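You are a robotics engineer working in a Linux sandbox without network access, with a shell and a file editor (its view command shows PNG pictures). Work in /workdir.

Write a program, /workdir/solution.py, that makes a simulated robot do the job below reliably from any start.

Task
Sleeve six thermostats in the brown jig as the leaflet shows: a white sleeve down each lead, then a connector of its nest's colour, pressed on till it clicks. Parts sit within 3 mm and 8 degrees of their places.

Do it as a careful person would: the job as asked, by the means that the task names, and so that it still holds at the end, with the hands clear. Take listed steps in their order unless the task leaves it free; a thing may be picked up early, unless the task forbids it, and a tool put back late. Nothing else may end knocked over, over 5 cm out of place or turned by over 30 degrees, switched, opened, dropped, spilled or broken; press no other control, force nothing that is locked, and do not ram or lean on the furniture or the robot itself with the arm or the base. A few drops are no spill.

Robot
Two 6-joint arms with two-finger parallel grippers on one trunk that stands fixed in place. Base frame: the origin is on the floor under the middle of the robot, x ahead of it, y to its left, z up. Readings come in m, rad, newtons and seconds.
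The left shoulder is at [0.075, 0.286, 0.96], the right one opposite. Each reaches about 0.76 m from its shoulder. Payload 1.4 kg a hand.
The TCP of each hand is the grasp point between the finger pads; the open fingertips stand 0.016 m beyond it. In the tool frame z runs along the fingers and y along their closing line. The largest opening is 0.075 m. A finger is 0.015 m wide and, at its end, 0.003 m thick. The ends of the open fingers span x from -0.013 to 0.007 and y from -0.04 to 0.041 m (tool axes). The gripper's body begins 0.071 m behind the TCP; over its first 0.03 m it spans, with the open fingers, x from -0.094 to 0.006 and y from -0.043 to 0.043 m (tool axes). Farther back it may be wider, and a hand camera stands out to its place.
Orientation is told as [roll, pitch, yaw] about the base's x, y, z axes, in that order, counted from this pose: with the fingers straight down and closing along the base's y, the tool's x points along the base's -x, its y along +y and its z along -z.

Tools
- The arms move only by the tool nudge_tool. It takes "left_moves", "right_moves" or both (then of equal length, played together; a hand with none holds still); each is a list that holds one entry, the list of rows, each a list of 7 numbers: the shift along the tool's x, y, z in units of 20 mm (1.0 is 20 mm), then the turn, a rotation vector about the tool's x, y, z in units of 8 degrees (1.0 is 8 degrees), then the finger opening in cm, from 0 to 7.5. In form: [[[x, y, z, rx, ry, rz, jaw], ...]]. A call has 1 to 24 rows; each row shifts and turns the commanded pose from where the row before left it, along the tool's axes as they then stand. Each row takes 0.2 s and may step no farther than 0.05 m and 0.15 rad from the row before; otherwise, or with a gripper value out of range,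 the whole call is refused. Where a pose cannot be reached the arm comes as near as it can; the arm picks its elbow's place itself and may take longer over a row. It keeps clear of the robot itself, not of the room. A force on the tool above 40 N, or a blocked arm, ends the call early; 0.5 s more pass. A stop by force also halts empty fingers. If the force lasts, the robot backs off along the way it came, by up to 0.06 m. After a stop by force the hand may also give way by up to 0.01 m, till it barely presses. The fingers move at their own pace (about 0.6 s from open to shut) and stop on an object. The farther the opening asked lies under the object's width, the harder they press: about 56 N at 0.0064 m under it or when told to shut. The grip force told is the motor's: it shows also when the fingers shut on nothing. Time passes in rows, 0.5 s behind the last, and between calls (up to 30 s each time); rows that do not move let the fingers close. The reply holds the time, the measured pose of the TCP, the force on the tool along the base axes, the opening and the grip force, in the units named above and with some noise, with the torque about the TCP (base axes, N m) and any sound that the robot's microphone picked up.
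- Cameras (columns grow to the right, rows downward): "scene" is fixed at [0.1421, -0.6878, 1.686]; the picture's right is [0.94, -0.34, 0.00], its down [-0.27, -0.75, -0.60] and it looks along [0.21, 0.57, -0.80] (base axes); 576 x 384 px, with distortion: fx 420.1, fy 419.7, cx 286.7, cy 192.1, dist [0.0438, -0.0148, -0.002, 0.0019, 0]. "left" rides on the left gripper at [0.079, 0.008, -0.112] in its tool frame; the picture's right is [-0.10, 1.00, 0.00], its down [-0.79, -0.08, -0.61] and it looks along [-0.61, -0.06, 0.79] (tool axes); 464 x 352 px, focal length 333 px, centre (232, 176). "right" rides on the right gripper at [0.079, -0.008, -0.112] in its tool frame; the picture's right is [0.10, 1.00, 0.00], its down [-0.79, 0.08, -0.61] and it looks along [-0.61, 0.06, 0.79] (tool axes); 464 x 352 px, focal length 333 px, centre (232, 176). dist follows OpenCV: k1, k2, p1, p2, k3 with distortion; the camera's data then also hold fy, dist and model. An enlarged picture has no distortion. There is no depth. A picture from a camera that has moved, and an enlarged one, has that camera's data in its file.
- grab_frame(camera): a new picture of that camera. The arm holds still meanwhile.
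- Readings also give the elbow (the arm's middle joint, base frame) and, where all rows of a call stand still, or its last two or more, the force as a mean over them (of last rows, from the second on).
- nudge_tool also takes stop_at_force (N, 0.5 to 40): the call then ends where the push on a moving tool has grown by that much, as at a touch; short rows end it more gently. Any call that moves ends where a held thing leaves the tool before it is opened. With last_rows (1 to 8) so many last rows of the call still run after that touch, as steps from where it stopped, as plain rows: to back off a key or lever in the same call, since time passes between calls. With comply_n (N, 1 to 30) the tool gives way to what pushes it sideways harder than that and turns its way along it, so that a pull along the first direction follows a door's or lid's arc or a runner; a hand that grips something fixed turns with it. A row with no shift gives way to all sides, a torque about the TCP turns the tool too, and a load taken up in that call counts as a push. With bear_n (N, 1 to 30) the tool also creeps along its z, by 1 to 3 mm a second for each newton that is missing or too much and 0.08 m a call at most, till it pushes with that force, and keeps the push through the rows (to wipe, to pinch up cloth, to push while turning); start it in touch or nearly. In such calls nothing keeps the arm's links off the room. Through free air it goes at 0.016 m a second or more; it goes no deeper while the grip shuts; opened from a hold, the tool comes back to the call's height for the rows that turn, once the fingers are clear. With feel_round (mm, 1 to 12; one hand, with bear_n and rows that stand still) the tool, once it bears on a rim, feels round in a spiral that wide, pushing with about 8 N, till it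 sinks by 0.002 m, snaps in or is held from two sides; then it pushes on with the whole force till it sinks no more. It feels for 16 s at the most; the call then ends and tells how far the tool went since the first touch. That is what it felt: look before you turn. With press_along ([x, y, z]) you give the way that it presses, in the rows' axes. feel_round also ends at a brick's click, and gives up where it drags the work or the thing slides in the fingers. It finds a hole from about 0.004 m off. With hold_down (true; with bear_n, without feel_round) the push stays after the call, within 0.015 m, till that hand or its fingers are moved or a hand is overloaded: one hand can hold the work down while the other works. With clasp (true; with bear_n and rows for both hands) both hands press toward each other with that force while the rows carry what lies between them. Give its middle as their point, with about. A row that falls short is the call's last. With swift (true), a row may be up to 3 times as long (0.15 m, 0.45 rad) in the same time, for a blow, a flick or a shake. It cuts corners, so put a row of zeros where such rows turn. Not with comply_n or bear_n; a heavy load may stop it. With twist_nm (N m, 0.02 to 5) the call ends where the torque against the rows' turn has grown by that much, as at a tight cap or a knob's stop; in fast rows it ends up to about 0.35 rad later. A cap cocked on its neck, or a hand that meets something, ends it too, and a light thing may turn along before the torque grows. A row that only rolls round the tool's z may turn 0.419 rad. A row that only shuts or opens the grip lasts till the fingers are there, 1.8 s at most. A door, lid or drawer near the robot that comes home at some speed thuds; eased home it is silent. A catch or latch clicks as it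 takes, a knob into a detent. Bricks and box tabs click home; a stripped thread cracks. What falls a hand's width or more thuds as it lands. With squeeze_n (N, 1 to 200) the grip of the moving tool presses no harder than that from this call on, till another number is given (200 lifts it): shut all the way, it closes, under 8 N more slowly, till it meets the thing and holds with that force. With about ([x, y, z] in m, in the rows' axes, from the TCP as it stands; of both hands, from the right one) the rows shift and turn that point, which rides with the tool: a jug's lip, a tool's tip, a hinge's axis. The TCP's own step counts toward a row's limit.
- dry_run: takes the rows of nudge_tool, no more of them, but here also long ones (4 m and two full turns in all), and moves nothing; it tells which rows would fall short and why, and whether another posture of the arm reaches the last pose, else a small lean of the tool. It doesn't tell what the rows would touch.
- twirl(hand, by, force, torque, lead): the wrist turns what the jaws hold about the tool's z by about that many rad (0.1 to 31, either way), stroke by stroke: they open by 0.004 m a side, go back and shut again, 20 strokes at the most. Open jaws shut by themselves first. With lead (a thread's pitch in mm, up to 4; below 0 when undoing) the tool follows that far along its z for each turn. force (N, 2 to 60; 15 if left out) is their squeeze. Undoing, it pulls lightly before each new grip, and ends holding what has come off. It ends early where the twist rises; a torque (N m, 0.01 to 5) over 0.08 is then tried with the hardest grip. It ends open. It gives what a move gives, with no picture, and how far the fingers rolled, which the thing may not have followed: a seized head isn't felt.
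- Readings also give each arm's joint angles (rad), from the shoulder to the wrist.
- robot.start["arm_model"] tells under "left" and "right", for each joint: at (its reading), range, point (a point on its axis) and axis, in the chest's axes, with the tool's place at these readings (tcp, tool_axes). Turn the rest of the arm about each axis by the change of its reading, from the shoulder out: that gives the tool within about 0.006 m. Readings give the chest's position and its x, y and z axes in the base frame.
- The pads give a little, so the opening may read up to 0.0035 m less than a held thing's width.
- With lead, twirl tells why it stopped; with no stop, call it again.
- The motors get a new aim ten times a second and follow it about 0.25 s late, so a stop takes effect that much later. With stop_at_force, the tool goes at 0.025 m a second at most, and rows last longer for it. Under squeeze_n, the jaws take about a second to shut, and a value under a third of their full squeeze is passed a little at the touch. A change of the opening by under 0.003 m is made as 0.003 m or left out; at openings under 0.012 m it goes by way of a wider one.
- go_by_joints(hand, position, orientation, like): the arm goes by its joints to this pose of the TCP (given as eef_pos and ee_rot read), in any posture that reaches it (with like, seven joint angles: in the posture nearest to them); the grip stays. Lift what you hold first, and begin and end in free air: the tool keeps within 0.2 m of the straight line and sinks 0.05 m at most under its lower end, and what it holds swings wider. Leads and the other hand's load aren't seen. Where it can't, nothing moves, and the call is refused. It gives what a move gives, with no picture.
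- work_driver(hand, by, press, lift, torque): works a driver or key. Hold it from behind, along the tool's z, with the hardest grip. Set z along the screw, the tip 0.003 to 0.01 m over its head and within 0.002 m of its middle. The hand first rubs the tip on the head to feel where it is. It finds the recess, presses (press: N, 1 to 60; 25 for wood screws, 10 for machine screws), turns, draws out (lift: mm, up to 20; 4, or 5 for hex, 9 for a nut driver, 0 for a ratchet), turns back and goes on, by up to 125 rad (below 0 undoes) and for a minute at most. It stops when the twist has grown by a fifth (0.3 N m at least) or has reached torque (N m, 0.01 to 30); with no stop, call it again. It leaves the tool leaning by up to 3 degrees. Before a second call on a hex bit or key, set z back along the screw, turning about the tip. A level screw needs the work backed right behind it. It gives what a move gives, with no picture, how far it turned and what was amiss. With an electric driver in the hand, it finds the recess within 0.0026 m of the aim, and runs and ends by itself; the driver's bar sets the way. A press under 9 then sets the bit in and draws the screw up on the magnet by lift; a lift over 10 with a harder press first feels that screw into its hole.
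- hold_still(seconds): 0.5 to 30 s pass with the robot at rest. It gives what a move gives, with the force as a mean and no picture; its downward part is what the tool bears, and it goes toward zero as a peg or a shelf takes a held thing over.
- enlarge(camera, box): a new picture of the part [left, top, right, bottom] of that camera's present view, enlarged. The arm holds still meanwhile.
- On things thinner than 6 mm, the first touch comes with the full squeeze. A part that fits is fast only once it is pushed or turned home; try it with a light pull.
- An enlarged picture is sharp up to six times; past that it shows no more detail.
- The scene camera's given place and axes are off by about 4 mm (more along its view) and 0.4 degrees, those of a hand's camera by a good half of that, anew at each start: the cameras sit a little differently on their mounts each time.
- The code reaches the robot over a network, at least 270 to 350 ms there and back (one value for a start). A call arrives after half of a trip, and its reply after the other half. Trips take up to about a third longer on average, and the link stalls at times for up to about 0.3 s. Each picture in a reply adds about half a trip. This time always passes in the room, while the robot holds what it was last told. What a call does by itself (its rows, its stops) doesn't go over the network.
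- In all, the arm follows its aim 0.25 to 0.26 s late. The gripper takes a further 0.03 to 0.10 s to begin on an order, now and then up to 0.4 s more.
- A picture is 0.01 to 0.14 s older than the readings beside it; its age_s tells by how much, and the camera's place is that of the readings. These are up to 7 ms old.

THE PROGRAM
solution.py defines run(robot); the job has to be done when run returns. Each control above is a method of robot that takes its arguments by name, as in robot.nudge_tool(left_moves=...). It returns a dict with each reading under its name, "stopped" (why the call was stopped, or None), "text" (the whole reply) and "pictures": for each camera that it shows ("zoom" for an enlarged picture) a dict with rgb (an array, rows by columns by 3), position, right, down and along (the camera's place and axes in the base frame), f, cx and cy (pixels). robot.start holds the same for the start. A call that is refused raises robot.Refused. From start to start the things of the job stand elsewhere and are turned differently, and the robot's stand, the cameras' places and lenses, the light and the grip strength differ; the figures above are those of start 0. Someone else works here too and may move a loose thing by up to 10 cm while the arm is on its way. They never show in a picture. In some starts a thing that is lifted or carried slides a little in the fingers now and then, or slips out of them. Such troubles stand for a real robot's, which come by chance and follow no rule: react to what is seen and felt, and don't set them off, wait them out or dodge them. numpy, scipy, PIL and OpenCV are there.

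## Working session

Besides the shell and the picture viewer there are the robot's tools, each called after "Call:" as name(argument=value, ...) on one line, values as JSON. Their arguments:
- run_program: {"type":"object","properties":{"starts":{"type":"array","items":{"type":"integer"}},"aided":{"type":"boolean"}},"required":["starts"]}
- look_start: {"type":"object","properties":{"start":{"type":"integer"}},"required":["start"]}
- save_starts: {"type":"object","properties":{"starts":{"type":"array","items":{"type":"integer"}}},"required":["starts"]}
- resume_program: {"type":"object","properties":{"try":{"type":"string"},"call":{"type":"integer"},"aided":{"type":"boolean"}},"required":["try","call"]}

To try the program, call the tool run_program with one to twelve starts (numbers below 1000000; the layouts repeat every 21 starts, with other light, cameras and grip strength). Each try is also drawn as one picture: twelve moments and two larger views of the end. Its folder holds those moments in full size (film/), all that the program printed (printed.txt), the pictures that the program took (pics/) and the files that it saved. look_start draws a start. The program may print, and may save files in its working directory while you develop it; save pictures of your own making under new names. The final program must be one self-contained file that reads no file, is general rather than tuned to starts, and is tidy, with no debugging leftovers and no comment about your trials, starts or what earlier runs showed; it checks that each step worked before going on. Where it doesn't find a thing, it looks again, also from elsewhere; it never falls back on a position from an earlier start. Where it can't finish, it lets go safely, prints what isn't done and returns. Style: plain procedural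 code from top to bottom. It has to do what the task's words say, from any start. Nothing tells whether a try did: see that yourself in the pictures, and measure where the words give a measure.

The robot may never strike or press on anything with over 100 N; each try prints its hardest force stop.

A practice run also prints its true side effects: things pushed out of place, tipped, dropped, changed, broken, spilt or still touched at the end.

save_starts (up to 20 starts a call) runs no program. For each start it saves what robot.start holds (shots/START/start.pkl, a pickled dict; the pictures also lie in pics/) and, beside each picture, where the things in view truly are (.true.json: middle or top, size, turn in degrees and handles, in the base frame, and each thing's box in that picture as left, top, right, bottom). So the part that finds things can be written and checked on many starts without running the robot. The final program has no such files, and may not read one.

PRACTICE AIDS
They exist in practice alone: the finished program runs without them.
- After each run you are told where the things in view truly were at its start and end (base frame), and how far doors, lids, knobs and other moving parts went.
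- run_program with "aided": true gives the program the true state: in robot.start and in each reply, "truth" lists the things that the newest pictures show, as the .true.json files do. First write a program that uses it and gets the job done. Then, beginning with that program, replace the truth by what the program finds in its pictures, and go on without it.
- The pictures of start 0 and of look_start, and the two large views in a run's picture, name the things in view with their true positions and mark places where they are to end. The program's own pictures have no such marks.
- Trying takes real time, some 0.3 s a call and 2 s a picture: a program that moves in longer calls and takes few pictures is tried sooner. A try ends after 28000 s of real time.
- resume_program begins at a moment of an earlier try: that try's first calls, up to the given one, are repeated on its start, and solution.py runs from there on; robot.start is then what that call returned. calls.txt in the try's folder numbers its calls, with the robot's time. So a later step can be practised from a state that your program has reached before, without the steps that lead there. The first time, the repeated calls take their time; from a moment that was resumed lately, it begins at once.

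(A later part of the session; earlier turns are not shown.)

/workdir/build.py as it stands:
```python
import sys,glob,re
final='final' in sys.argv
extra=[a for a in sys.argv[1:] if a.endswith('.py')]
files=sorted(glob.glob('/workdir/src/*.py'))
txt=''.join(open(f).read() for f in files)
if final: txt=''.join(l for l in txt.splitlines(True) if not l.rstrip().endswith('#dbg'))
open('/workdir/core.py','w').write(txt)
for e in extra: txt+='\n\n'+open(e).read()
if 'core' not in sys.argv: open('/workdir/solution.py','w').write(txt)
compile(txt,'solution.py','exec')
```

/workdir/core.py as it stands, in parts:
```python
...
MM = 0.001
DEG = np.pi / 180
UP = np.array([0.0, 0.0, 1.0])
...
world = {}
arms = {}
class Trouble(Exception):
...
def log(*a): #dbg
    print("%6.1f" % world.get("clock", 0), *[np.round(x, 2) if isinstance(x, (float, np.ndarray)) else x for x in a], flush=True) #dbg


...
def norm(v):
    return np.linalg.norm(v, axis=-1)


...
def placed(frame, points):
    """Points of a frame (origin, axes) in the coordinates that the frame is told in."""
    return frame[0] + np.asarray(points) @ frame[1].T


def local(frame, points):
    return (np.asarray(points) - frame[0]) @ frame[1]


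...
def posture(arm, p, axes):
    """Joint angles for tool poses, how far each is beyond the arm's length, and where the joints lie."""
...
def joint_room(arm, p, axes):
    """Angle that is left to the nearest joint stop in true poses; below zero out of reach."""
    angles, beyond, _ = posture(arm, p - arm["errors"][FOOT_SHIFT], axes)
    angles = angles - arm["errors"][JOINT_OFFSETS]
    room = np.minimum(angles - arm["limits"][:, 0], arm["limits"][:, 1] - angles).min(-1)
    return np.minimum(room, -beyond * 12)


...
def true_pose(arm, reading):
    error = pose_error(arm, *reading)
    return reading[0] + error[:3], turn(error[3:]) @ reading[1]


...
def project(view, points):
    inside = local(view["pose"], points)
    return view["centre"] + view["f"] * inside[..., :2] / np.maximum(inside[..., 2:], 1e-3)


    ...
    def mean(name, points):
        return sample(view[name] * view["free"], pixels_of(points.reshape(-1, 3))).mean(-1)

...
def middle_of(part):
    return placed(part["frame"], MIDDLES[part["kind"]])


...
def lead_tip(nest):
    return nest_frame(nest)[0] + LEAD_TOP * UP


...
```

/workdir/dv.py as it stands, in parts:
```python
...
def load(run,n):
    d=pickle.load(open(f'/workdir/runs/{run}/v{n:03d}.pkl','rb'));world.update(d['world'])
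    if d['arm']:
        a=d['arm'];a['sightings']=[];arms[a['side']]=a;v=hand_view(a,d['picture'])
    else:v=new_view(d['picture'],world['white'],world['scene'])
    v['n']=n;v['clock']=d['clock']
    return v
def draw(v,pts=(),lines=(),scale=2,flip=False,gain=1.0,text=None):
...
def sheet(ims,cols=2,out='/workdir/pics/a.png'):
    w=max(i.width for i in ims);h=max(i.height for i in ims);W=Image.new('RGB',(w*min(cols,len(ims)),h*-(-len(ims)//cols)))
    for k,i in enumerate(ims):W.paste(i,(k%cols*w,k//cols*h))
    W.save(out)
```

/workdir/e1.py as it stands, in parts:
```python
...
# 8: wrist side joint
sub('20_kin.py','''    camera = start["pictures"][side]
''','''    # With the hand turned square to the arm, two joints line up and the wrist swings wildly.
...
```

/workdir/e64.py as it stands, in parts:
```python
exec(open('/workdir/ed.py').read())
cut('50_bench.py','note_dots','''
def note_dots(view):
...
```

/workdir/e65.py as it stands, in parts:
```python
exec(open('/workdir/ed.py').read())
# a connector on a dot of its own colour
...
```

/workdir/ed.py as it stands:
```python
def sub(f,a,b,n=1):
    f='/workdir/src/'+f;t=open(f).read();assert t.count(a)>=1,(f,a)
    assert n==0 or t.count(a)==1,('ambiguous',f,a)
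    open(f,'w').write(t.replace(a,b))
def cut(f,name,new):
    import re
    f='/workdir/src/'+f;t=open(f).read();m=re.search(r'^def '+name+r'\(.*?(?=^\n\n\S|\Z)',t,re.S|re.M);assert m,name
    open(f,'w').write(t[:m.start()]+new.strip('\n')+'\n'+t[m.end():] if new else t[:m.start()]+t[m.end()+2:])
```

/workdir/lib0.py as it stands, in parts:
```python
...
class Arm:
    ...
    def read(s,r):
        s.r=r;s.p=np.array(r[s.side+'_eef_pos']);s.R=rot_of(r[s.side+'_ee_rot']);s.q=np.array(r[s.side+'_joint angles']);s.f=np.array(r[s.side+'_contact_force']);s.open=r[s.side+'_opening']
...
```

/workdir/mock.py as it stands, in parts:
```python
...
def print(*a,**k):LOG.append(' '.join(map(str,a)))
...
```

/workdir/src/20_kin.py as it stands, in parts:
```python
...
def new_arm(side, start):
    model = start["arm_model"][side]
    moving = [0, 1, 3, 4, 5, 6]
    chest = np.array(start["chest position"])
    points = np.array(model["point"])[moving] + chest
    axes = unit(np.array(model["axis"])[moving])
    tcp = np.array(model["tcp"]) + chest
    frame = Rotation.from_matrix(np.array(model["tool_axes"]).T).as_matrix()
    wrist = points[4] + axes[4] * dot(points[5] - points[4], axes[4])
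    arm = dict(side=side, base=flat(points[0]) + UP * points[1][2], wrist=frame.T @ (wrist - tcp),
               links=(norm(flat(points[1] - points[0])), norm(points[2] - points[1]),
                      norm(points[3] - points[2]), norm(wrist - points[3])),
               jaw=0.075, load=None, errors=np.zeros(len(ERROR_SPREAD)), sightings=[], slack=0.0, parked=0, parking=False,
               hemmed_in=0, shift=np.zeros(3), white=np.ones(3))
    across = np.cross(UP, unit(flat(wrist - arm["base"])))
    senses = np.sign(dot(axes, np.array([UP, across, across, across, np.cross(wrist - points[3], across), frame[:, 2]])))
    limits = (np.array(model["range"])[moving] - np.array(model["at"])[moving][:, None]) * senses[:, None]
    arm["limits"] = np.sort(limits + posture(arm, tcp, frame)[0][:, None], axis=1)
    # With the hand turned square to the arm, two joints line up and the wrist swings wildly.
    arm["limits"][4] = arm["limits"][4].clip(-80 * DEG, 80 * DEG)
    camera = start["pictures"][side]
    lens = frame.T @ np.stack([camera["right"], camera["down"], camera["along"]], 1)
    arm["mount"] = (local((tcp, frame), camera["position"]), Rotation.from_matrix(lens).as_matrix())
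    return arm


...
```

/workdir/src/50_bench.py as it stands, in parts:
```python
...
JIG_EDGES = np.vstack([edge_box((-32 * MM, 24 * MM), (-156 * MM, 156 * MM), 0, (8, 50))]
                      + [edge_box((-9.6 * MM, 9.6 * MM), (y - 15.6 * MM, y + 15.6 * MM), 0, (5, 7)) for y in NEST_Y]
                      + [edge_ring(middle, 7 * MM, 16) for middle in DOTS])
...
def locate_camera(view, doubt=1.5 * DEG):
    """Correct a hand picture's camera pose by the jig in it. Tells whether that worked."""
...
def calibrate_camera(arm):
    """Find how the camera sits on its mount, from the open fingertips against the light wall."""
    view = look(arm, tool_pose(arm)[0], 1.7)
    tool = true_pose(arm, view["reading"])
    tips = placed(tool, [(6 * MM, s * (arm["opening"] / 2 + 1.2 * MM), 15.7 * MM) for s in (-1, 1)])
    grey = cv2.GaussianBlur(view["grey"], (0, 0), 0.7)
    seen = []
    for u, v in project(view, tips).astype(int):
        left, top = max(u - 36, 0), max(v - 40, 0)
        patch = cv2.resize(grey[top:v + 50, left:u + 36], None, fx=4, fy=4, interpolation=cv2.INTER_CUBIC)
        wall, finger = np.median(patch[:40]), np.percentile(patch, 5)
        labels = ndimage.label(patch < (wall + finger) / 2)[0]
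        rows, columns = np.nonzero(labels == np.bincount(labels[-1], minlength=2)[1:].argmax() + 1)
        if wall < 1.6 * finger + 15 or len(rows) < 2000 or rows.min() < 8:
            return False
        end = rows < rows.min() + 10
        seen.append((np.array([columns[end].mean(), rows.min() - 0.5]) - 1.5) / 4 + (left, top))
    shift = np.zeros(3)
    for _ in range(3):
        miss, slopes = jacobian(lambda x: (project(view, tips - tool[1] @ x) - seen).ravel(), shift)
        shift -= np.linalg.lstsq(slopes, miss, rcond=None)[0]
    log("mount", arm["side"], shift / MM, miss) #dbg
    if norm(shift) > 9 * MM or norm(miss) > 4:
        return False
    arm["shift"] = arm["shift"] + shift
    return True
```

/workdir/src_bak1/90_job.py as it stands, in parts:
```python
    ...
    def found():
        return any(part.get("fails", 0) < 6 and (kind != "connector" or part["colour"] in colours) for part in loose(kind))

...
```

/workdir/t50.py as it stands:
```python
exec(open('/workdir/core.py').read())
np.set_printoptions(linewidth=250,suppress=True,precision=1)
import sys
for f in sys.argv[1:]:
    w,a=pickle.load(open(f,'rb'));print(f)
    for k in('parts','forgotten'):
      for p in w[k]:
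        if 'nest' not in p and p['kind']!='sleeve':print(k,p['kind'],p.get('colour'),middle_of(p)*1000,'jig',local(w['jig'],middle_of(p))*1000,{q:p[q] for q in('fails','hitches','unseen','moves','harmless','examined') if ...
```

View /workdir/pics/a.png

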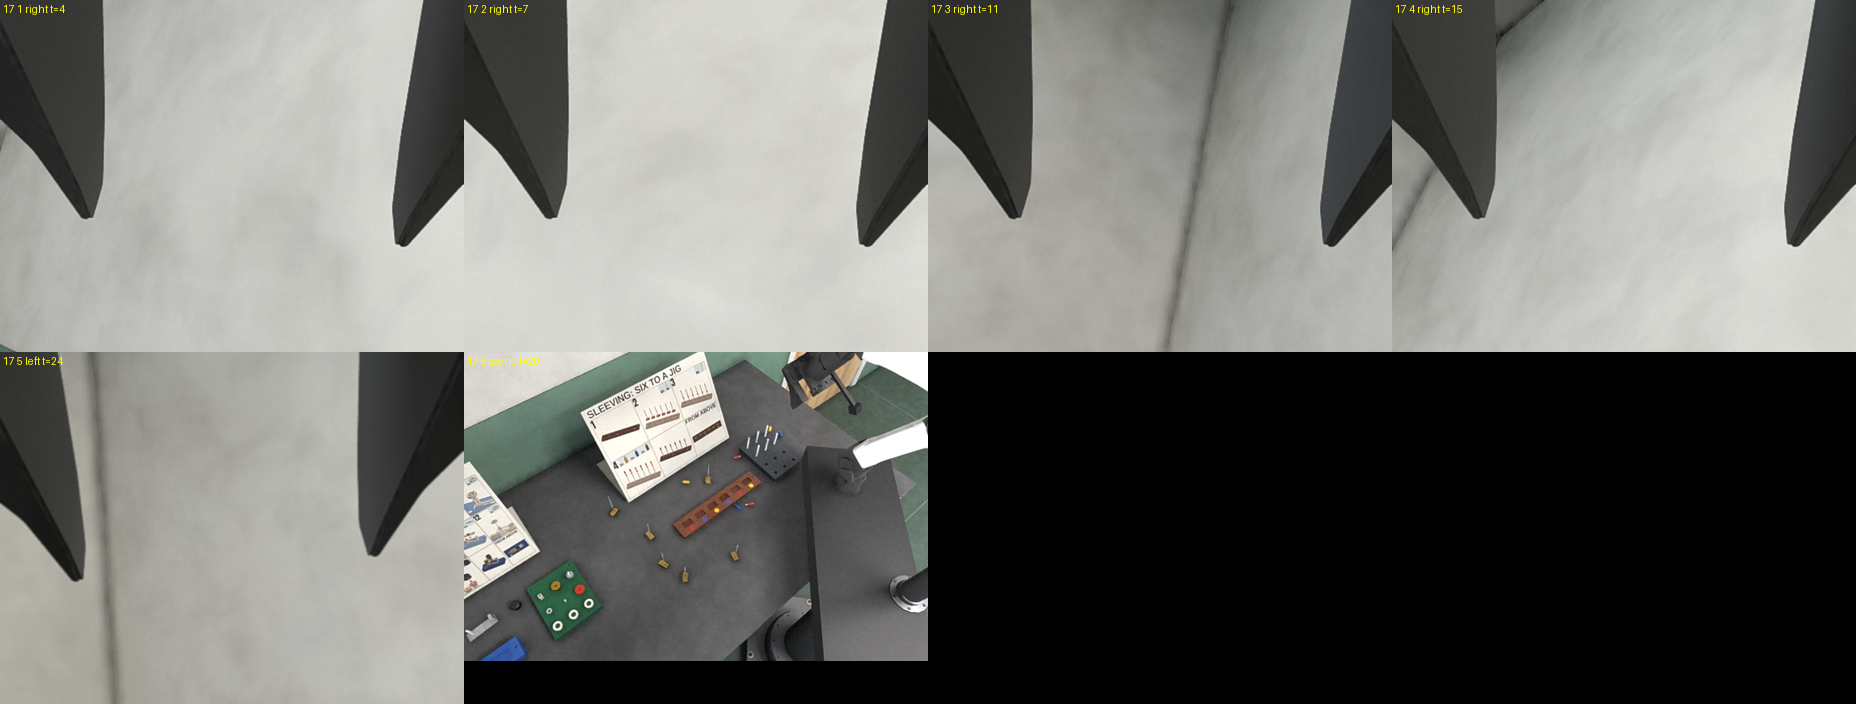

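```bash
cd /workdir && cat > t59.py <<'EOF'
import glob,re,numpy as np
np.set_printoptions(precision=2,suppress=True,linewidth=200)
num=lambda s:np.array([float(x) for x in re.findall(r'-?\d+\.?\d*',s)])
rows=[];S=[]
for d in sorted(glob.glob('runs/05[02]_*')+glob.glob('runs/048_*')):
    sh={};side=None;T={'left':[],'right':[]};Z={'left':[],'right':[]}
    for l in open(d+'/log.txt'):
        if ' mount ' in l: s=l.split()[2];v=num(l.split('[')[1]);sh[s]=v
        if ' TAKE ' in l: side='left' if ' left ' in l else 'right'
        if '  touch ' in l: T[side].append(num(l.split('[')[1])[2])
        if '  size ' in l: Z[side].append(num(l.split('size')[1])[0])
    for s in sh:
        S.append(sh[s])
        if len(T[s])>3:
            used=np.linalg.norm(sh[s])<=9
            rows.append((sh[s]@[-0.52,0,0.85],used,np.median(T[s]),np.std(T[s]),np.median(Z[s]) if Z[s] else np.nan,len(T[s])))
            print(d[5:],s,np.array(rows[-1],float))
R=np.array(rows,float);print('mean shift',np.mean(S,0),np.std(S,0))
k=R[:,1]>0
print('touch',R[k,2].mean(),R[k,2].std(),'slope',np.polyfit(R[k,0],R[k,2],1),'size',np.nanmean(R[k,4]))
EOF
python3 t59.py
```

```text
048_start4201 right [ 1.28  1.    2.31  0.91   nan 10.  ]
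048_start4203 right [4.32 1.   2.86 1.41  nan 6.  ]
048_start4203 left [-2.38  1.    1.94  1.63   nan  4.  ]
048_start4205 right [ 3.54  1.    2.43  0.59   nan 10.  ]
048_start4207 right [-1.45  1.    4.41  5.5    nan 13.  ]
048_start4210 right [4.87 1.   1.02 0.94  nan 6.  ]
048_start4211 right [ 2.23  1.    4.33  1.55   nan 11.  ]
048_start4212 right [2.5  1.   2.54 0.85  nan 7.  ]
048_start4212 left [7.33 1.   2.05 0.39  nan 4.  ]
048_start4214 right [ 2.41  1.    2.47  1.48   nan 11.  ]
048_start4216 right [3.15 1.   0.89 1.06  nan 7.  ]
048_start4218 right [-2.87  1.    1.13  0.79   nan  9.  ]
048_start4219 right [-0.58  1.    2.35  1.06   nan  9.  ]
048_start4220 right [-0.68  1.    1.11  3.95   nan  8.  ]
050_start5019 right [0.93 1.   1.06 1.1   nan 9.  ]
050_start5021 right [2.17 1.   1.34 0.86  nan 9.  ]
050_start5023 right [-3.    1.    2.42  1.36   nan  6.  ]
050_start5025 right [ 2.34  1.    2.16  1.73   nan 11.  ]
050_start5026 right [ 5.43  1.    4.17  4.17   nan 11.  ]
050_start5027 right [6.89 1.   2.46 1.    nan 7.  ]
050_start5028 right [2.86 1.   1.83 0.82  nan 8.  ]
050_start5029 right [-1.42  1.    1.2   0.67   nan  5.  ]
050_start5029 left [ 8.78  0.   -0.79  1.17   nan  5.  ]
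050_start5032 right [ 5.6   1.    2.85  1.09   nan 11.  ]
050_start5034 right [ 0.8   1.    5.68  2.37   nan 10.  ]
050_start5036 right [ 3.07  1.    4.02  1.46   nan 10.  ]
050_start5039 right [3.14 1.   1.55 1.83  nan 8.  ]
052_start6300 right [2.03 1.   1.68 1.06 0.92 9.  ]
052_start6303 right [-0.31  1.    2.37  1.44  0.8   6.  ]
052_start6303 left [4.8  1.   1.78 1.11 1.69 4.  ]
052_start6304 right [8.61 1.   0.8  1.01 0.73 6.  ]
052_start6306 right [ 6.97  1.    2.77  1.39  1.17 10.  ]
052_start6307 right [-0.26  1.    4.34  4.03  2.88 10.  ]
052_start6308 right [5.4  1.   2.22 1.03 0.49 9.  ]
052_start6310 right [-2.22  1.    0.94  1.23  0.39  6.  ]
052_start6310 left [1.88 1.   2.79 1.18 2.25 4.  ]
052_start6311 right [4.97 1.   4.18 1.11 0.51 9.  ]
052_start6313 right [ 3.2   1.    2.43  1.47  0.39 11.  ]
052_start6315 right [2.07 1.   3.36 1.52 3.47 9.  ]
052_start6317 right [ 8.52  0.   -1.82  1.39  3.41 10.  ]
052_start6320 right [5.88 1.   0.78 2.06 1.42 7.  ]
mean shift [-1.42 -0.18  2.62] [2.13 1.49 2.54]
touch 2.384871794871795 1.1803652667927096 slope [-0.   2.4] size 1.3165384615384617
```

```bash
cd /workdir && python3 - <<'EOF'
exec(open('/workdir/ed.py').read())
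sub('50_bench.py','(arm["opening"] / 2 + 1.2 * MM)','(arm["opening"] / 2 + 1.9 * MM)')
sub('50_bench.py','norm(shift) > 9 * MM','norm(shift) > 14 * MM')
EOF
python3 build.py core; cat > t60.py <<'EOF'
exec(open('/workdir/dv.py').read())
r='052_start6311'
for n in range(18,60):
    d=pickle.load(open(f'runs/{r}/v{n:03d}.pkl','rb'))
    if 140<d['clock']<215 and d['arm']:
        a=d['arm'];p,R=true_pose(a,a['reading']);print(n,d['clock'],a['side'],p*1000,posture(a,p,R)[0]/DEG,'room %.2f'%joint_room(a,p,R),a['parked'],a['hemmed_in'])
EOF
python3 t60.py; sed -n 8,14p runs/052_start6311/log.txt | cut -c1-200
```

```text
36 140.8 right [  86.37 -536.29  902.21] [ -84.4    -2.67  110.21   79.28   14.53 -115.26] room 0.09 0 0
37 149.1 right [ 324.5  -149.74  926.17] [28.65 12.02 89.04 73.16 -1.74 13.21] room 0.52 0 0
38 154.7 right [ 210.05 -242.37  923.39] [ 30.66 -25.23 122.41  82.45   5.78 -88.73] room 0.37 0 0
39 164.7 right [ -30.13 -195.    963.52] [141.72 -31.12 116.24  96.21   5.8  -98.38] room 0.12 0 0
40 192.0 left [457.47  80.71 907.35] [-28.89  37.22  57.23  70.18  -3.95  15.01] room 0.55 0 0
  45.2 true up right 17 True (np.int64(340), np.int64(342))
  59.8 true up left 18 True (np.int64(296), np.int64(310))
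  64.2 true up left 19 True (np.int64(251), np.int64(261))
  68.7 true up left 20 True (np.int64(288), np.int64(294))
  77.5 CHECKPOINT thermostat
  77.5 SEARCH connector
 169.5 TROUBLE: no free way for the right arm
```

```bash
cd /workdir && python3 - <<'EOF'
exec(open('/workdir/ed.py').read())
sub('20_kin.py','''    camera = start["pictures"][side]
''','''    # Swung inward beyond the square, the hand is boxed in by the pole between the arms.
    inward = -np.sign(arm["base"][1])
    arm["limits"][0] = inward * np.minimum(inward * arm["limits"][0], 100 * DEG)
    camera = start["pictures"][side]
''')
EOF
for s in 6308 6311 6317 6304 6303 6313; do echo "== $s"; grep -B14 "did not go into its nest" runs/052_start$s/log.txt | grep -vE "held|shut|line up|either|hover|examined" | cut -c1-150; done
```

```text
== 6308
 529.4    lower [-0.48  0.29  6.37] 2.09 [-3.4 -0.2  0.3]
 530.6    lower [0.13 0.48 6.46] 3.69 [-5.5  0.5 -0.1]
 538.6    lower [-1.5   0.7   5.51] 0.8 [ 5.5 -0.2 -0.3]
 539.9    lower [0.53 0.73 6.27] 3.1 [-4.8  0.2  1.2]
 541.3    lower [0.04 0.65 5.19] 3.5 [1.1 0.8 1.2]
 542.6    lower [-0.2  0.2  3.8] 3.6 [-4.2  0.6  0.4]
 543.8    lower [0.14 0.17 2.99] 4.3 [-0.1 -0.3  0.5]
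 551.8    lower [-0.2   0.75  3.46] 1.9 [ 5.9 -0.6 -1.5]
 553.1    lower [0.19 0.73 3.35] 3.3 [-1.8 -0.1 -0.3]
 554.4    lower [-0.47  0.6   1.96] 3.4 [1.6 0.1 0.2]
 555.7    lower [-0.12  0.69  1.87] 4.8 [-2.  -0.1  2. ]
 557.0    lower [-0.85  1.13  0.68] 5.1 [-3.7  0.2  1.2]
 558.4   thermostat [68, 69] [ 0.69 -1.05  2.42] [-1.23  0.01  1.24] 0.73
 558.4 seated? [ 0.09 -0.32  4.1 ] [-1.29  0.17  0.92]
 558.4 TROUBLE in fit: the thermostat did not go into its nest
--
1081.6   thermostat [132, 133] [0.61 0.89 0.55] [-0.29  0.45 -0.22] 0.89
1092.0    lower [-1.39  0.41  5.9 ] -1.91 [ 5.4  2.4 -2.1]
1093.3    lower [-0.99 -0.07  5.41] -0.91 [-2.7 -0.7 -0.5]
1094.6    lower [-0.06 -0.29  5.28] 0.49 [-4.5 -0.3  0.4]
1095.8    lower [1.03 0.13 3.95] 0.69 [-4.4 -1.1  1. ]
1097.2    lower [1.52 0.21 3.64] 1.89 [-0.8  0.7  1.5]
1098.5    lower [ 2.16 -0.25  2.89] 2.69 [1.6 1.2 5.2]
1099.8    lower [ 2.89 -0.4   2.36] 3.69 [3.4 1.7 5.5]
1108.0    lower [3.32 1.31 2.23] 1.6 [4.1 1.  2.6]
1109.3    lower [2.94 1.36 1.82] 2.7 [5.2 0.7 4.6]
1110.5    lower [2.86 1.29 1.37] 3.8 [3.9 1.  6.4]
1111.8    lower [2.51 1.5  0.85] 4.8 [4.4 0.1 6.2]
1113.1   thermostat [134, 135] [1.56 0.09 3.77] [ 0.47 -0.72 -0.48] 0.87
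1113.1 seated? [4.25 1.24 6.54] [ 0.86 -1.34 -0.32]
1113.1 TROUBLE in fit: the thermostat did not go into its nest
== 6311
 518.7 FIT thermostat 5 0.04 25.12
 533.3   thermostat [84, 85] [-0.16  0.27 -0.77] [ 0.99 -2.17  3.84] 0.78
 543.2    lower [0.4  0.68 8.14] 0.63 [-2.8  0.8  0.7]
 544.5    lower [0.71 0.46 7.35] 1.33 [-2.   0.3  1.2]
 545.9    lower [1.19 0.6  5.65] 1.13 [-0.3 -0.1  1.3]
 547.1    lower [0.66 0.51 4.95] 1.93 [0.1 0.6 6.8]
 548.5    lower [0.32 0.3  4.44] 2.93 [-1.   0.5 13.9]
 556.7    lower [-2.5 -0.3  2. ] 1.2 [-5.6  0.8 13.3]
 558.1    lower [-3.9  -0.68  0.88] 1.5 [-6.8 -1.5 17.2]
 559.4    lower [-3.85 -0.75 -0.06] 2.0 [-7.4 -1.6 21.7]
 560.6   thermostat [86, 87] [6.19 1.89 3.05] [  4.35 -11.88  -2.92] 0.88
 560.6 seated? [2.6  1.48 3.54] [  3.9  -11.47  -3.12]
 560.6 TROUBLE in fit: the thermostat did not go into its nest
== 6317
 391.4    lower [ 0.39 -0.35  7.92] 10.68 [-2.8  1.6 19.5]
 392.6    lower [ 0.65 -0.52  7.2 ] 11.48 [-4.3  1.4 21.6]
 393.8    lower [ 0.74 -1.12  6.92] 12.68 [-2.5  1.6 22.7]
 401.8    lower [ 3.23 -1.27  9.89] 4.5 [3.6 2.2 5.4]
 403.0    lower [ 3.4  -2.54  9.38] 5.5 [3.9 1.2 7.6]
 404.2    lower [ 3.09 -1.2   9.12] 6.7 [2.3 0.8 8.6]
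 405.4    lower [ 2.88 -0.68  8.78] 7.9 [3.6 0.4 9.7]
 413.4    lower [ 2.25 -0.67 10.89] 3.7 [ 0.2 -0.4  1.4]
 414.5    lower [ 1.77 -0.84  9.98] 4.3 [2.  0.3 6.1]
 415.7    lower [ 1.68 -1.03  9.66] 5.5 [2.1 0.9 7.2]
 416.9    lower [ 1.63 -1.92  9.36] 6.7 [2.5 2.  8.1]
 418.1    lower [ 1.71 -1.96  8.82] 7.6 [ 0.4  0.5 10.4]
 419.3   thermostat [62] [-0.38 -0.02  0.06] [0.   0.   0.19] 0.91
 419.3 seated? [ 1.12 -1.78 11.55] [ 0.9  -0.34  0.18]
 419.3 TROUBLE in fit: the thermostat did not go into its nest
== 6304
 292.6    lower [1.17 0.01 4.43] 0.65 [ 0.5 -0.9  2.8]
 293.9    lower [ 0.91 -0.4   4.23] 1.95 [ 3.  -1.6  5.4]
 295.1    lower [ 1.07 -0.43  3.52] 2.75 [ 4.9 -1.5  8.3]
 296.4    lower [ 1.13 -1.08  2.9 ] 3.65 [ 2.6 -1.1  8.6]
 304.3    lower [ 4.16 -3.58  3.27] 1.6 [ 4.6 -0.6  3.5]
 305.5    lower [ 4.15 -3.75  3.15] 3.0 [ 4.1 -0.5  4.9]
 306.8    lower [ 3.73 -4.33  2.95] 4.3 [ 4.5 -0.9  5.9]
 308.1    lower [ 3.04 -3.87  2.88] 5.7 [ 4.3 -1.7  6.9]
 316.1    lower [ 3.3  -2.66  2.71] 2.1 [ 4.4 -0.9  4.9]
 317.5    lower [ 3.19 -2.59  2.51] 3.4 [ 4.5 -0.7  6.1]
 318.7    lower [ 3.09 -2.39  2.11] 4.5 [ 4.6 -1.8  8.3]
 319.9    lower [ 2.71 -2.47  1.71] 5.6 [ 4.3 -1.3  9.6]
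 321.4   thermostat [46, 47] [0.24 0.82 2.8 ] [ 1.64  0.04 -7.08] 0.9
 321.4 seated? [ 4.36 -2.1   5.49] [ 0.54 -0.38 -7.  ]
 321.4 TROUBLE in fit: the thermostat did not go into its nest
== 6303
 672.5 FIT thermostat 3 0.31 25.07
 685.3   thermostat [99, 100] [ 0.38  0.03 -1.13] [-0.1  -2.29  0.11] 0.8
 694.5    lower [-0.64  0.52  5.65] -1.22 [-3.6  2.6  0.9]
 695.7    lower [-0.71  0.57  4.95] -0.42 [-1.2 -0.8  2.1]
 696.9    lower [-0.64  0.53  4.25] 0.38 [-2.6  0.4  4. ]
 698.0    lower [-0.71  0.57  4.15] 1.78 [-2.1  1.   4.9]
 699.3    lower [-0.65  0.72  3.15] 2.28 [-5.7  2.8  9.5]
 707.0    lower [2.24 0.4  2.29] 1.5 [ 1.9 -1.8  5.5]
 708.2    lower [2.66 0.36 1.88] 2.6 [ 3.3 -2.2  6.8]
 709.4    lower [3.06 0.3  1.68] 3.9 [ 3.  -0.8  7.4]
 710.7    lower [ 3.48 -0.04  1.36] 5.1 [ 3.6 -2.   8.7]
 711.9   thermostat [101, 102] [-4.84  0.01  1.68] [0.41 9.27 5.41] 0.84
 711.9 seated? [-0.98  0.01  3.67] [0.53 9.04 5.46]
 711.9 TROUBLE in fit: the thermostat did not go into its nest
== 6313
 751.7    lower [-0.82  0.86  4.34] 2.1 [-5.6  4.9  3.9]
 753.0    lower [-0.79  0.93  4.14] 3.4 [-2.   0.2  7. ]
 754.3    lower [-0.11  1.65  3.87] 4.6 [ 1.3 -2.4  9.5]
 762.8    lower [-4.23  4.99  4.26] 2.3 [-6.4  4.8  2.1]
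 764.1    lower [-4.09  4.02  3.56] 3.1 [-5.9  4.9  3.9]
 765.4    lower [-3.72  3.64  3.18] 4.2 [-5.5  5.2  7. ]
 766.7    lower [-2.55  3.72  2.8 ] 5.3 [-6.6  4.2  7.6]
 768.0    lower [-1.52  3.53  2.7 ] 6.7 [ 2.1 -3.4 11.6]
 776.3    lower [-5.08  5.77  3.66] 2.8 [-5.5  3.7  3.9]
 777.6    lower [-4.43  4.71  2.86] 3.5 [-5.7  5.3  6.5]
 779.0    lower [-4.42  4.08  2.57] 4.7 [-4.7  5.8  5.8]
 780.3    lower [-3.56  4.07  2.69] 6.3 [ 0.3 -0.6 10.2]
 781.8   thermostat [99, 100] [-0.69 -2.21  1.06] [-0.69  0.82 -2.02] 0.85
 781.8 seated? [-7.62  4.84  6.01] [-1.38 -2.15 -1.95]
 781.8 TROUBLE in fit: the thermostat did not go into its nest
```

```bash
cd /workdir && grep -E "examined thermo|gone" runs/052_start6307/log.txt | cut -c1-120; cat > t61.py <<'EOF'
exec(open('/workdir/dv.py').read())
import glob
r='052_start6307';last=None
for n in range(7,140):
    d=pickle.load(open(f'runs/{r}/v{n:03d}.pkl','rb'))
    L=[tuple((middle_of(p)*1000).round()[:2]) +(round(float(p.get('lead',0)),2),) for p in d['world']['parts'] if p['kind']=='thermostat' and norm(middle_of(p)[:2]-[0.65,0.01])<0.06]
    if L!=last:print(n,d['clock'],d['arm'] and d['arm']['side'],[[float(x) for x in l] for l in L])
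    last=L
EOF
python3 t61.py; python3 t50.py runs/052_*/end.pkl | grep -v forgotten | cut -c1-170
```

```text
 244.3 examined thermostat yellow [ 528.17 -150.04  747.  ] 94.77 1.0 0.93
 325.9 examined thermostat yellow [ 573.12 -275.06  747.  ] 113.07 1.0 0.92
 405.7 examined thermostat yellow [444.44 -57.97 747.  ] 5.96 1.0 0.92
 492.9 examined thermostat yellow [ 280.43 -167.01  747.  ] 12.02 1.0 0.94
 583.7 examined thermostat yellow [508.42   9.7  747.  ] 106.91 1.0 0.93
 670.0 examined thermostat yellow [629.13  -9.65 747.  ] 113.64 1.0 0.9
 680.2 examined thermostat yellow [626.49  -8.51 747.  ] 113.31 1.0 0.91
 742.8 examined thermostat yellow [521.12 -50.97 747.  ] 61.57 1.0 0.92
7 17.0 None []
15 17.0 None [[631.0, -8.0, 0.93]]
117 680.2 right [[629.0, -10.0, 0.93]]
118 680.2 right [[629.0, -10.0, 0.93], [653.0, 24.0, 0.82]]
119 697.2 right [[626.0, -9.0, 0.93], [653.0, 24.0, 0.82]]
121 702.3 right [[627.0, -11.0, 0.93], [653.0, 24.0, 0.82]]
124 742.8 right [[653.0, 24.0, 0.82]]
runs/052_start6300/end.pkl
parts connector red [669.6 -50.8 744.5] jig [184.7 -47.   -9.5] {}
parts connector yellow [674.4 135.8 744.5] jig [189.1 139.6  -9.5] {}
runs/052_start6303/end.pkl
runs/052_start6304/end.pkl
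runs/052_start6306/end.pkl
runs/052_start6307/end.pkl
parts thermostat yellow [653.1  24.  747. ] jig [-35.1 437.4  -7. ] {}
parts connector yellow [ 184.1 -288.6  744.5] jig [-146.  -115.2   -9.5] {'fails': 7, 'unseen': 0, 'examined': 'right'}
runs/052_start6308/end.pkl
runs/052_start6310/end.pkl
runs/052_start6311/end.pkl
parts connector yellow [ 471.6 -420.5  750. ] jig [141.8  46.   -4. ] {}
parts connector yellow [ 308.  -627.4  744.5] jig [ 172.3 -216.    -9.5] {}
parts connector blue [ 543.1 -366.5  750. ] jig [154.3 134.7  -4. ] {}
parts connector blue [ 411.9 -473.8  750. ] jig [137.3 -33.9  -4. ] {}
runs/052_start6313/end.pkl
parts connector red [ 670.8 -143.2  744.5] jig [182.8 -47.3  -9.5] {}
runs/052_start6315/end.pkl
runs/052_start6317/end.pkl
parts connector red [ 549.4 -418.5  744.5] jig [187.6  -2.   -9.5] {}
parts connector yellow [ 480.3 -479.1  744.5] jig [181.7 -93.7  -9.5] {}
parts connector yellow [ 686.2 -283.   744.5] jig [188.6 190.5  -9.5] {}
parts connector red [ 527.1 -403.   750. ] jig [160.9  -6.8  -4. ] {}
parts connector yellow [ 632.2 -274.9  750. ] jig [144.7 158.1  -4. ] {}
runs/052_start6320/end.pkl
```

```bash
cd /workdir && cat > t62.py <<'EOF'
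exec(open('/workdir/dv.py').read())
import glob,os
ims=[]
for r in ('052_start6300','052_start6311','052_start6313','052_start6317','052_start6307'):
    w,a=pickle.load(open(f'runs/{r}/end.pkl','rb'))
    P=[p for p in w['parts'] if 'nest' not in p and 'fails' not in p]
    todo=list(P);found={}
    for n in range(7,500):
        if not os.path.exists(f'runs/{r}/v{n:03d}.pkl') or not todo:break
        d=pickle.load(open(f'runs/{r}/v{n:03d}.pkl','rb'))
        for p in list(todo):
            if any(q.get('colour')==p['colour'] and norm(middle_of(q)-middle_of(p))<0.012 for q in d['world']['parts']):
                todo=[t for t in todo if t is not p];found.setdefault(n-1,[]).append(p)
    for n,ps in found.items():
        v=load(r,n)
        if v['arm']:locate_camera(v,2*DEG)
        f,lo,hi=world['screens'][-1]
        box=placed(f,np.array([(lo[0],lo[1],hi[2]),(lo[0],lo[1],0),(lo[0],hi[1],0),(lo[0],hi[1],hi[2])]))
        pts=np.vstack([np.linspace(a,b,40) for a,b in zip(box,box[1:])]);pts=pts[local(v['pose'],pts)[:,2]>0.05]
        ims.append(draw(v,pts=[(np.array([middle_of(p) for p in ps]),(255,0,255)),(pts,(0,255,0))],scale=464/v['rgb'].shape[1],flip=bool(v['arm']),text='%s %d %s'%(r[-4:],n,v.get('located'))))
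sheet(ims,4)
EOF
python3 t62.py; cat src/50_bench.py | sed -n 76,176p
```

```text
    world["dots"] += shares_at(5 * MM) * (1 - 0.9 * spills)
    world["colours"] = [COLOURS[shares.argmax()] if shares.max() > 0.3 else None for shares in world["dots"]]


def find_holder(view):
    """Place and heading of the holder, found by its six white sleeves, or None."""
    size = 2 * int(8 * MM * pixels_per_metre(view, world["jig"][0])) + 3
    pale = cv2.GaussianBlur(view["rgb"].min(2), (0, 0), 0.8)
    ridge = cv2.dilate(ramp(cv2.morphologyEx(pale, cv2.MORPH_TOPHAT, np.ones((size, size), np.uint8)), 25, 80),
                       np.ones((3, 3), np.uint8))
    xs, ys = np.arange(-0.2, 0.25, 0.002), np.arange(-0.55, 0.55, 0.002)
    feet = placed(world["jig"], grid(xs, ys, HOLDER_TOP - JIG_TOP))
    standing = np.mean([sample(ridge, project(view, feet + h * UP)) for h in np.arange(4, 50, 5) * MM], 0)
    standing -= 0.5 * np.mean([sample(ridge, project(view, feet + h * UP)) for h in np.array([-12, -7, 57, 62]) * MM], 0)
    match = np.mean([ndimage.shift(standing, -offset[:2] / 0.002, order=1) for offset in HOLDER_SLEEVES], 0)
    if match.max() < 0.45:
        return None
    return np.r_[feet[np.unravel_index(match.argmax(), match.shape)][:2], heading(world["jig"][1][:, 0])]


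def leaflet_edges(inset):
    """The rim of the leaflet, in a level frame amid its lower edge."""
    width, height = LEAFLET_SIZE[0] / 2 - inset, (inset, LEAFLET_SIZE[1] - inset)
    return edge_box(height, (-width, width), 0, (20, 20)) @ turn([0, LEAFLET_LEAN - 90 * DEG, 0]).T


def find_leaflet(view):
    """Place and heading of the leaflet that stands behind the jig, or None."""
    bench = np.median(sample(view["grey"], project(view, placed(world["jig"], edge_box((-0.06, 0.06), (-0.1, 0.2), -0.014, (9, 9))))))
    paper = cv2.GaussianBlur(ramp(view["rgb"].min(2) / bench, 1.4, 1.9), (0, 0), 1)
    x, y, angle = combinations(np.arange(0.08, 0.35, 0.01), np.arange(-0.3, 0.31, 0.015), np.arange(-24, 25, 4) * DEG)
    origins = placed(world["jig"], np.c_[x, y, np.full(len(x), TABLE - JIG_TOP)])
    axes = world["jig"][1] @ yawed(angle)
    inner, outer = (project(view, origins[:, None] + leaflet_edges(inset)[:, 0] @ axes.transpose(0, 2, 1)) for inset in (0.01, -0.01))
    score = ((sample(paper, inner) - sample(paper, outer)) * in_picture(view, outer)).mean(1)
    best = score.argmax()
    if score[best] < 0.25:
        return None
    return fit_level(view, leaflet_edges(0), np.r_[origins[best, :2], heading(axes[best, :, 0])], TABLE, (5, 3, 2))[0]


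def moved_camera(view, x):
    return dict(view, pose=(view["pose"][0] + x[:3], turn(x[3:]) @ view["pose"][1]))


def locate_camera(view, doubt=1.5 * DEG):
    """Correct a hand picture's camera pose by the jig in it. Tells whether that worked."""
    pixels = view["f"] * doubt
    reach = np.arange(-1, 1.01, min(0.25, view["f"] / 110 / pixels)) * pixels
    shifts = grid(reach, reach)[..., :2].reshape(-1, 1, 2)
    guesses = []
    for roll in np.arange(-(doubt // (2 * DEG)), doubt // (2 * DEG) + 1) * 2 * DEG:
        rolled = moved_camera(view, np.r_[0, 0, 0, roll * view["pose"][1][:, 2]])
        score = jig_score(view, lambda points: project(rolled, placed(world["jig"], points)) + shifts)
        score -= 0.02 * norm(shifts[:, 0]) / pixels
        swing = np.cross(rays(rolled, view["centre"] + shifts[score.argmax(), 0]), rolled["pose"][1][:, 2])
        guesses.append((score.max(), roll, turn_of(turn(swing) @ turn(roll * view["pose"][1][:, 2]))))
    score, _, spin = max(guesses)
    x = np.r_[0, 0, 0, spin if score > 0.3 else np.zeros(3)]
    edges = placed(world["jig"], JIG_EDGES)
    edges = edges[in_picture(view, project(moved_camera(view, x), edges[:, 0]), -20)]
    if len(edges) < 40:
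        return False
    scale = view["f"] / 333
    x, information, miss = fit_edges(view, lambda y: project(moved_camera(view, y), edges), x, np.r_[[0.01] * 3, [doubt] * 3],
                                     (8 * scale, 5 * scale, 3 * scale, 2 + scale / 2, 2))
    hits = np.sum(miss < 0.8 + 0.2 * scale)
    view["fit"] = (hits, np.sum(~np.isnan(miss)), x) #dbg
    if hits < 40 or hits < 0.5 * np.sum(~np.isnan(miss)):
        return False
    view["pose"], view["located"] = moved_camera(view, x)["pose"], True
    learn_errors(view["arm"], view["reading"], tool_of(view["arm"], view["pose"], view["arm"]["shift"]), information)
    return True


def calibrate_camera(arm):
    """Find how the camera sits on its mount, from the open fingertips against the light wall."""
    view = look(arm, tool_pose(arm)[0], 1.7)
    tool = true_pose(arm, view["reading"])
    tips = placed(tool, [(6 * MM, s * (arm["opening"] / 2 + 1.9 * MM), 15.7 * MM) for s in (-1, 1)])
    grey = cv2.GaussianBlur(view["grey"], (0, 0), 0.7)
    seen = []
    for u, v in project(view, tips).astype(int):
        left, top = max(u - 36, 0), max(v - 40, 0)
        patch = cv2.resize(grey[top:v + 50, left:u + 36], None, fx=4, fy=4, interpolation=cv2.INTER_CUBIC)
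        wall, finger = np.median(patch[:40]), np.percentile(patch, 5)
        labels = ndimage.label(patch < (wall + finger) / 2)[0]
        rows, columns = np.nonzero(labels == np.bincount(labels[-1], minlength=2)[1:].argmax() + 1)
        if wall < 1.6 * finger + 15 or len(rows) < 2000 or rows.min() < 8:
            return False
        end = rows < rows.min() + 10
        seen.append((np.array([columns[end].mean(), rows.min() - 0.5]) - 1.5) / 4 + (left, top))
    shift = np.zeros(3)
    for _ in range(3):
        miss, slopes = jacobian(lambda x: (project(view, tips - tool[1] @ x) - seen).ravel(), shift)
        shift -= np.linalg.lstsq(slopes, miss, rcond=None)[0]
    log("mount", arm["side"], shift / MM, miss) #dbg
    if norm(shift) > 14 * MM or norm(miss) > 4:
        return False
    arm["shift"] = arm["shift"] + shift
    return True
```

View /workdir/pics/a.png

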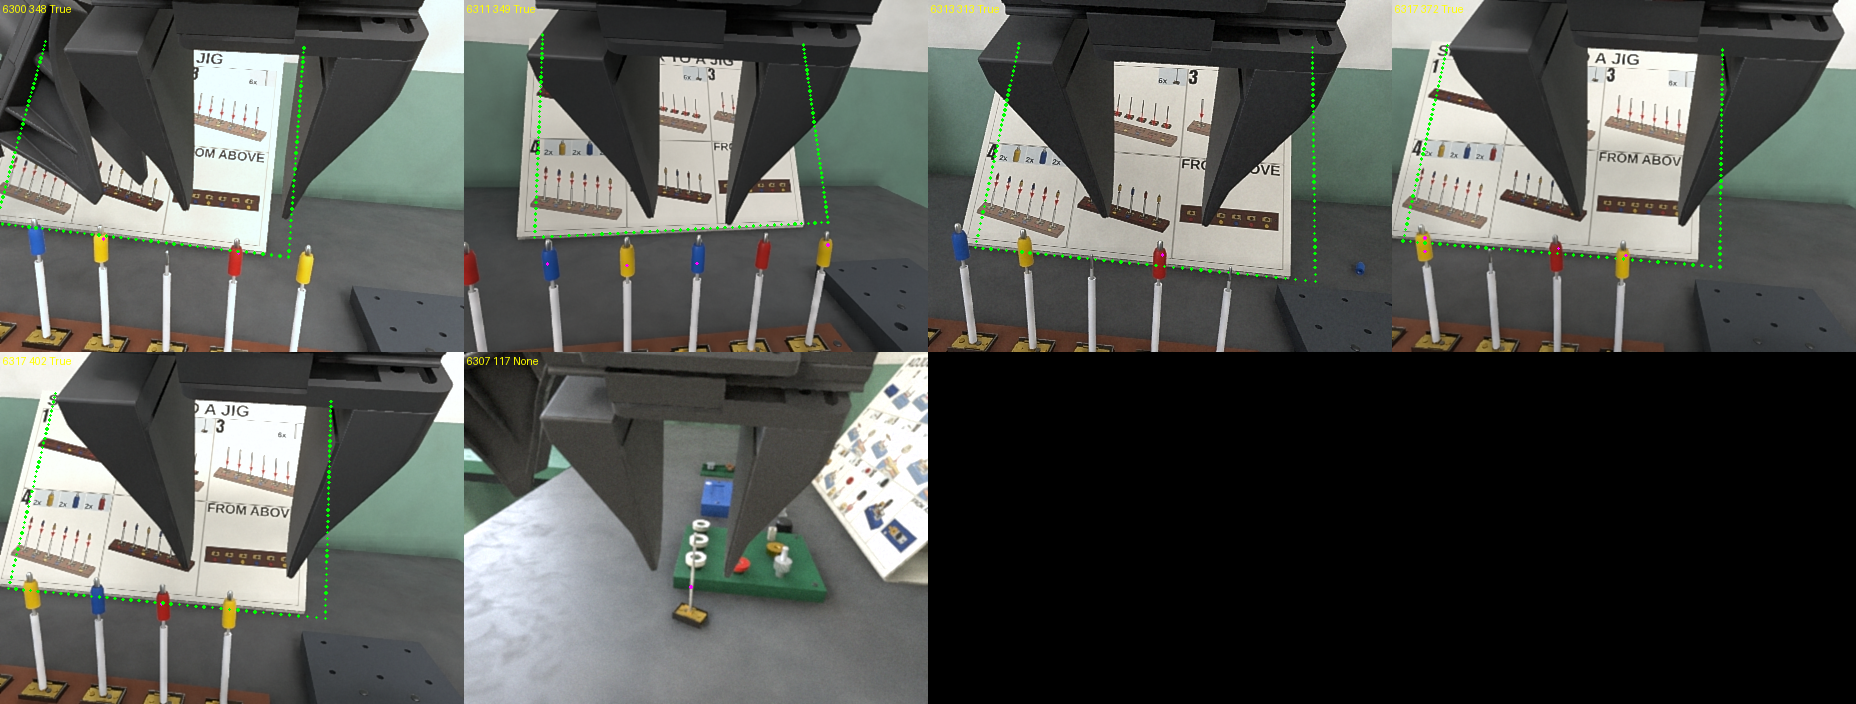

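```bash
cd /workdir && cat > t63.py <<'EOF'
exec(open('/workdir/dv.py').read())
ims=[]
for r,n in (('052_start6300',348),('052_start6311',349),('052_start6313',313),('052_start6317',372)):
    v=load(r,n);E=placed(world['jig'],JIG_EDGES)[:,0]
    tips=np.array([lead_tip(i)+h*MM*UP for i in range(6) for h in (0,-40,-80)])
    a=project(v,np.vstack([E,tips]));p0=v['pose']
    locate_camera(v,2*DEG)
    print(v['fit'][:2],v['fit'][2][:3]/MM,v['fit'][2][3:]/DEG)
    ims.append(draw(v,pts=[(a,(0,255,0)),(np.vstack([E,tips]),(255,0,255))],scale=2,flip=True).crop((0,330,928,704)))
sheet(ims,2)
EOF
python3 t63.py; sed -n 1,66p src/50_bench.py
```

```text
(np.int64(66), np.int64(92)) [ 2.95  4.63 -1.51] [1.45 0.06 1.55]
(np.int64(52), np.int64(73)) [ 2.95 -2.16 -1.86] [ 1.31 -1.18  1.91]
(np.int64(58), np.int64(79)) [1.35 2.8  0.13] [1.56 0.07 1.54]
(np.int64(53), np.int64(78)) [2.3  0.74 0.8 ] [ 1.02 -0.94  1.72]


# ---------------------------------------------------------------- the jig, the holder and the leaflet

# The jig's frame lies in its top, amid the nests; y runs along the row, the coloured dots lie at -x.
DOTS = np.array([(-21 * MM, y, 0) for y in NEST_Y])
JIG_EDGES = np.vstack([edge_box((-32 * MM, 24 * MM), (-156 * MM, 156 * MM), 0, (8, 50))]
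                      + [edge_box((-9.6 * MM, 9.6 * MM), (y - 15.6 * MM, y + 15.6 * MM), 0, (5, 7)) for y in NEST_Y]
                      + [edge_ring(middle, 7 * MM, 16) for middle in DOTS])
HOLDER_EDGES = np.vstack([edge_box((-84 * MM, 84 * MM), (-62 * MM, 62 * MM), 0, (24, 18))]
                         + [edge_ring(middle, 5.3 * MM, 12) for middle in HOLDER_HOLES])
LEAFLET_SIZE, LEAFLET_LEAN = (0.421, 0.304), 29.5 * DEG


def grid(xs, ys, z=0.0):
    return np.stack(np.broadcast_arrays(np.asarray(xs)[:, None], np.asarray(ys)[None], z), -1)


def level_frame(x, height):
    return np.array([x[0], x[1], height]), yawed(x[2])


def jig_score(view, pixels_of):
    """How well the picture shows the jig where pixels_of puts the points of the jig's frame."""
    def mean(name, points):
        return sample(view[name] * view["free"], pixels_of(points.reshape(-1, 3))).mean(-1)

    ys = np.linspace(-150, 150, 26) * MM
    score = mean("brown", grid(np.array([-8, 12, 20]) * MM, ys))
    score = score - mean("brown", grid(np.array([-44, 36]) * MM, ys))
    score = score - 0.3 * mean("brown", grid(np.array([-20, 0, 20]) * MM, np.array([-172, 172]) * MM))
    for middle, colour in zip(DOTS, world["colours"]):
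        spot = middle + grid(np.array([-3, 3]) * MM, np.array([-3, 3]) * MM)
        score = score + (mean(colour, spot) if colour else sum(mean(name, spot) for name in COLOURS)) / 4
    return score


def find_jig(view):
    """Place and heading of the jig, sought all over the bench in front of the robot, or None."""
    xs, ys = np.arange(0.1, 0.9, 0.004), np.arange(-0.8, 0.8, 0.004)
    brown = sample(view["brown"] * view["free"], project(view, grid(xs, ys, JIG_TOP)))
    square = grid(np.arange(-50, 51) * 0.004, np.arange(-50, 51) * 0.004)
    guesses = []
    for angle in np.arange(0, 180, 3) * DEG:
        across, along = np.abs(square @ yawed(angle))[..., :2].transpose(2, 0, 1)
        inside = (across < 0.028) & (along < 0.156)
        around = (across < 0.05) & (along < 0.19) & ~inside
        match = cv2.filter2D(brown, -1, (inside / inside.sum() - around / around.sum()).astype(np.float32),
                             borderType=cv2.BORDER_CONSTANT)
        i, j = np.unravel_index(match.argmax(), match.shape)
        guesses.append((match[i, j], xs[i], ys[j], angle))
    quality, x, y, angle = max(guesses)
    if quality < 0.25:
        return None
    near = np.array([(*(np.array([x, y, 0]) + yawed(a) @ [u, v, 0])[:2], a) for a in angle + np.array([-2, 0, 2, 178, 180, 182]) * DEG
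                     for u in np.arange(-12, 13, 3) * MM for v in np.arange(-72, 73, 3) * MM])
    origins = np.c_[near[:, :2], np.full(len(near), JIG_TOP)]
    score = jig_score(view, lambda points: project(view, origins[:, None] + points @ yawed(near[:, 2]).transpose(0, 2, 1)))
    return near[score.argmax()] if score.max() > 0.9 else None


def fit_level(view, edges, x, height, reaches):
    x, _, miss = fit_edges(view, lambda y: project(view, placed(level_frame(y, height), edges)), x,
                           (0.01, 0.01, 0.05), reaches)
    return x, np.mean(miss < 1.2)
```

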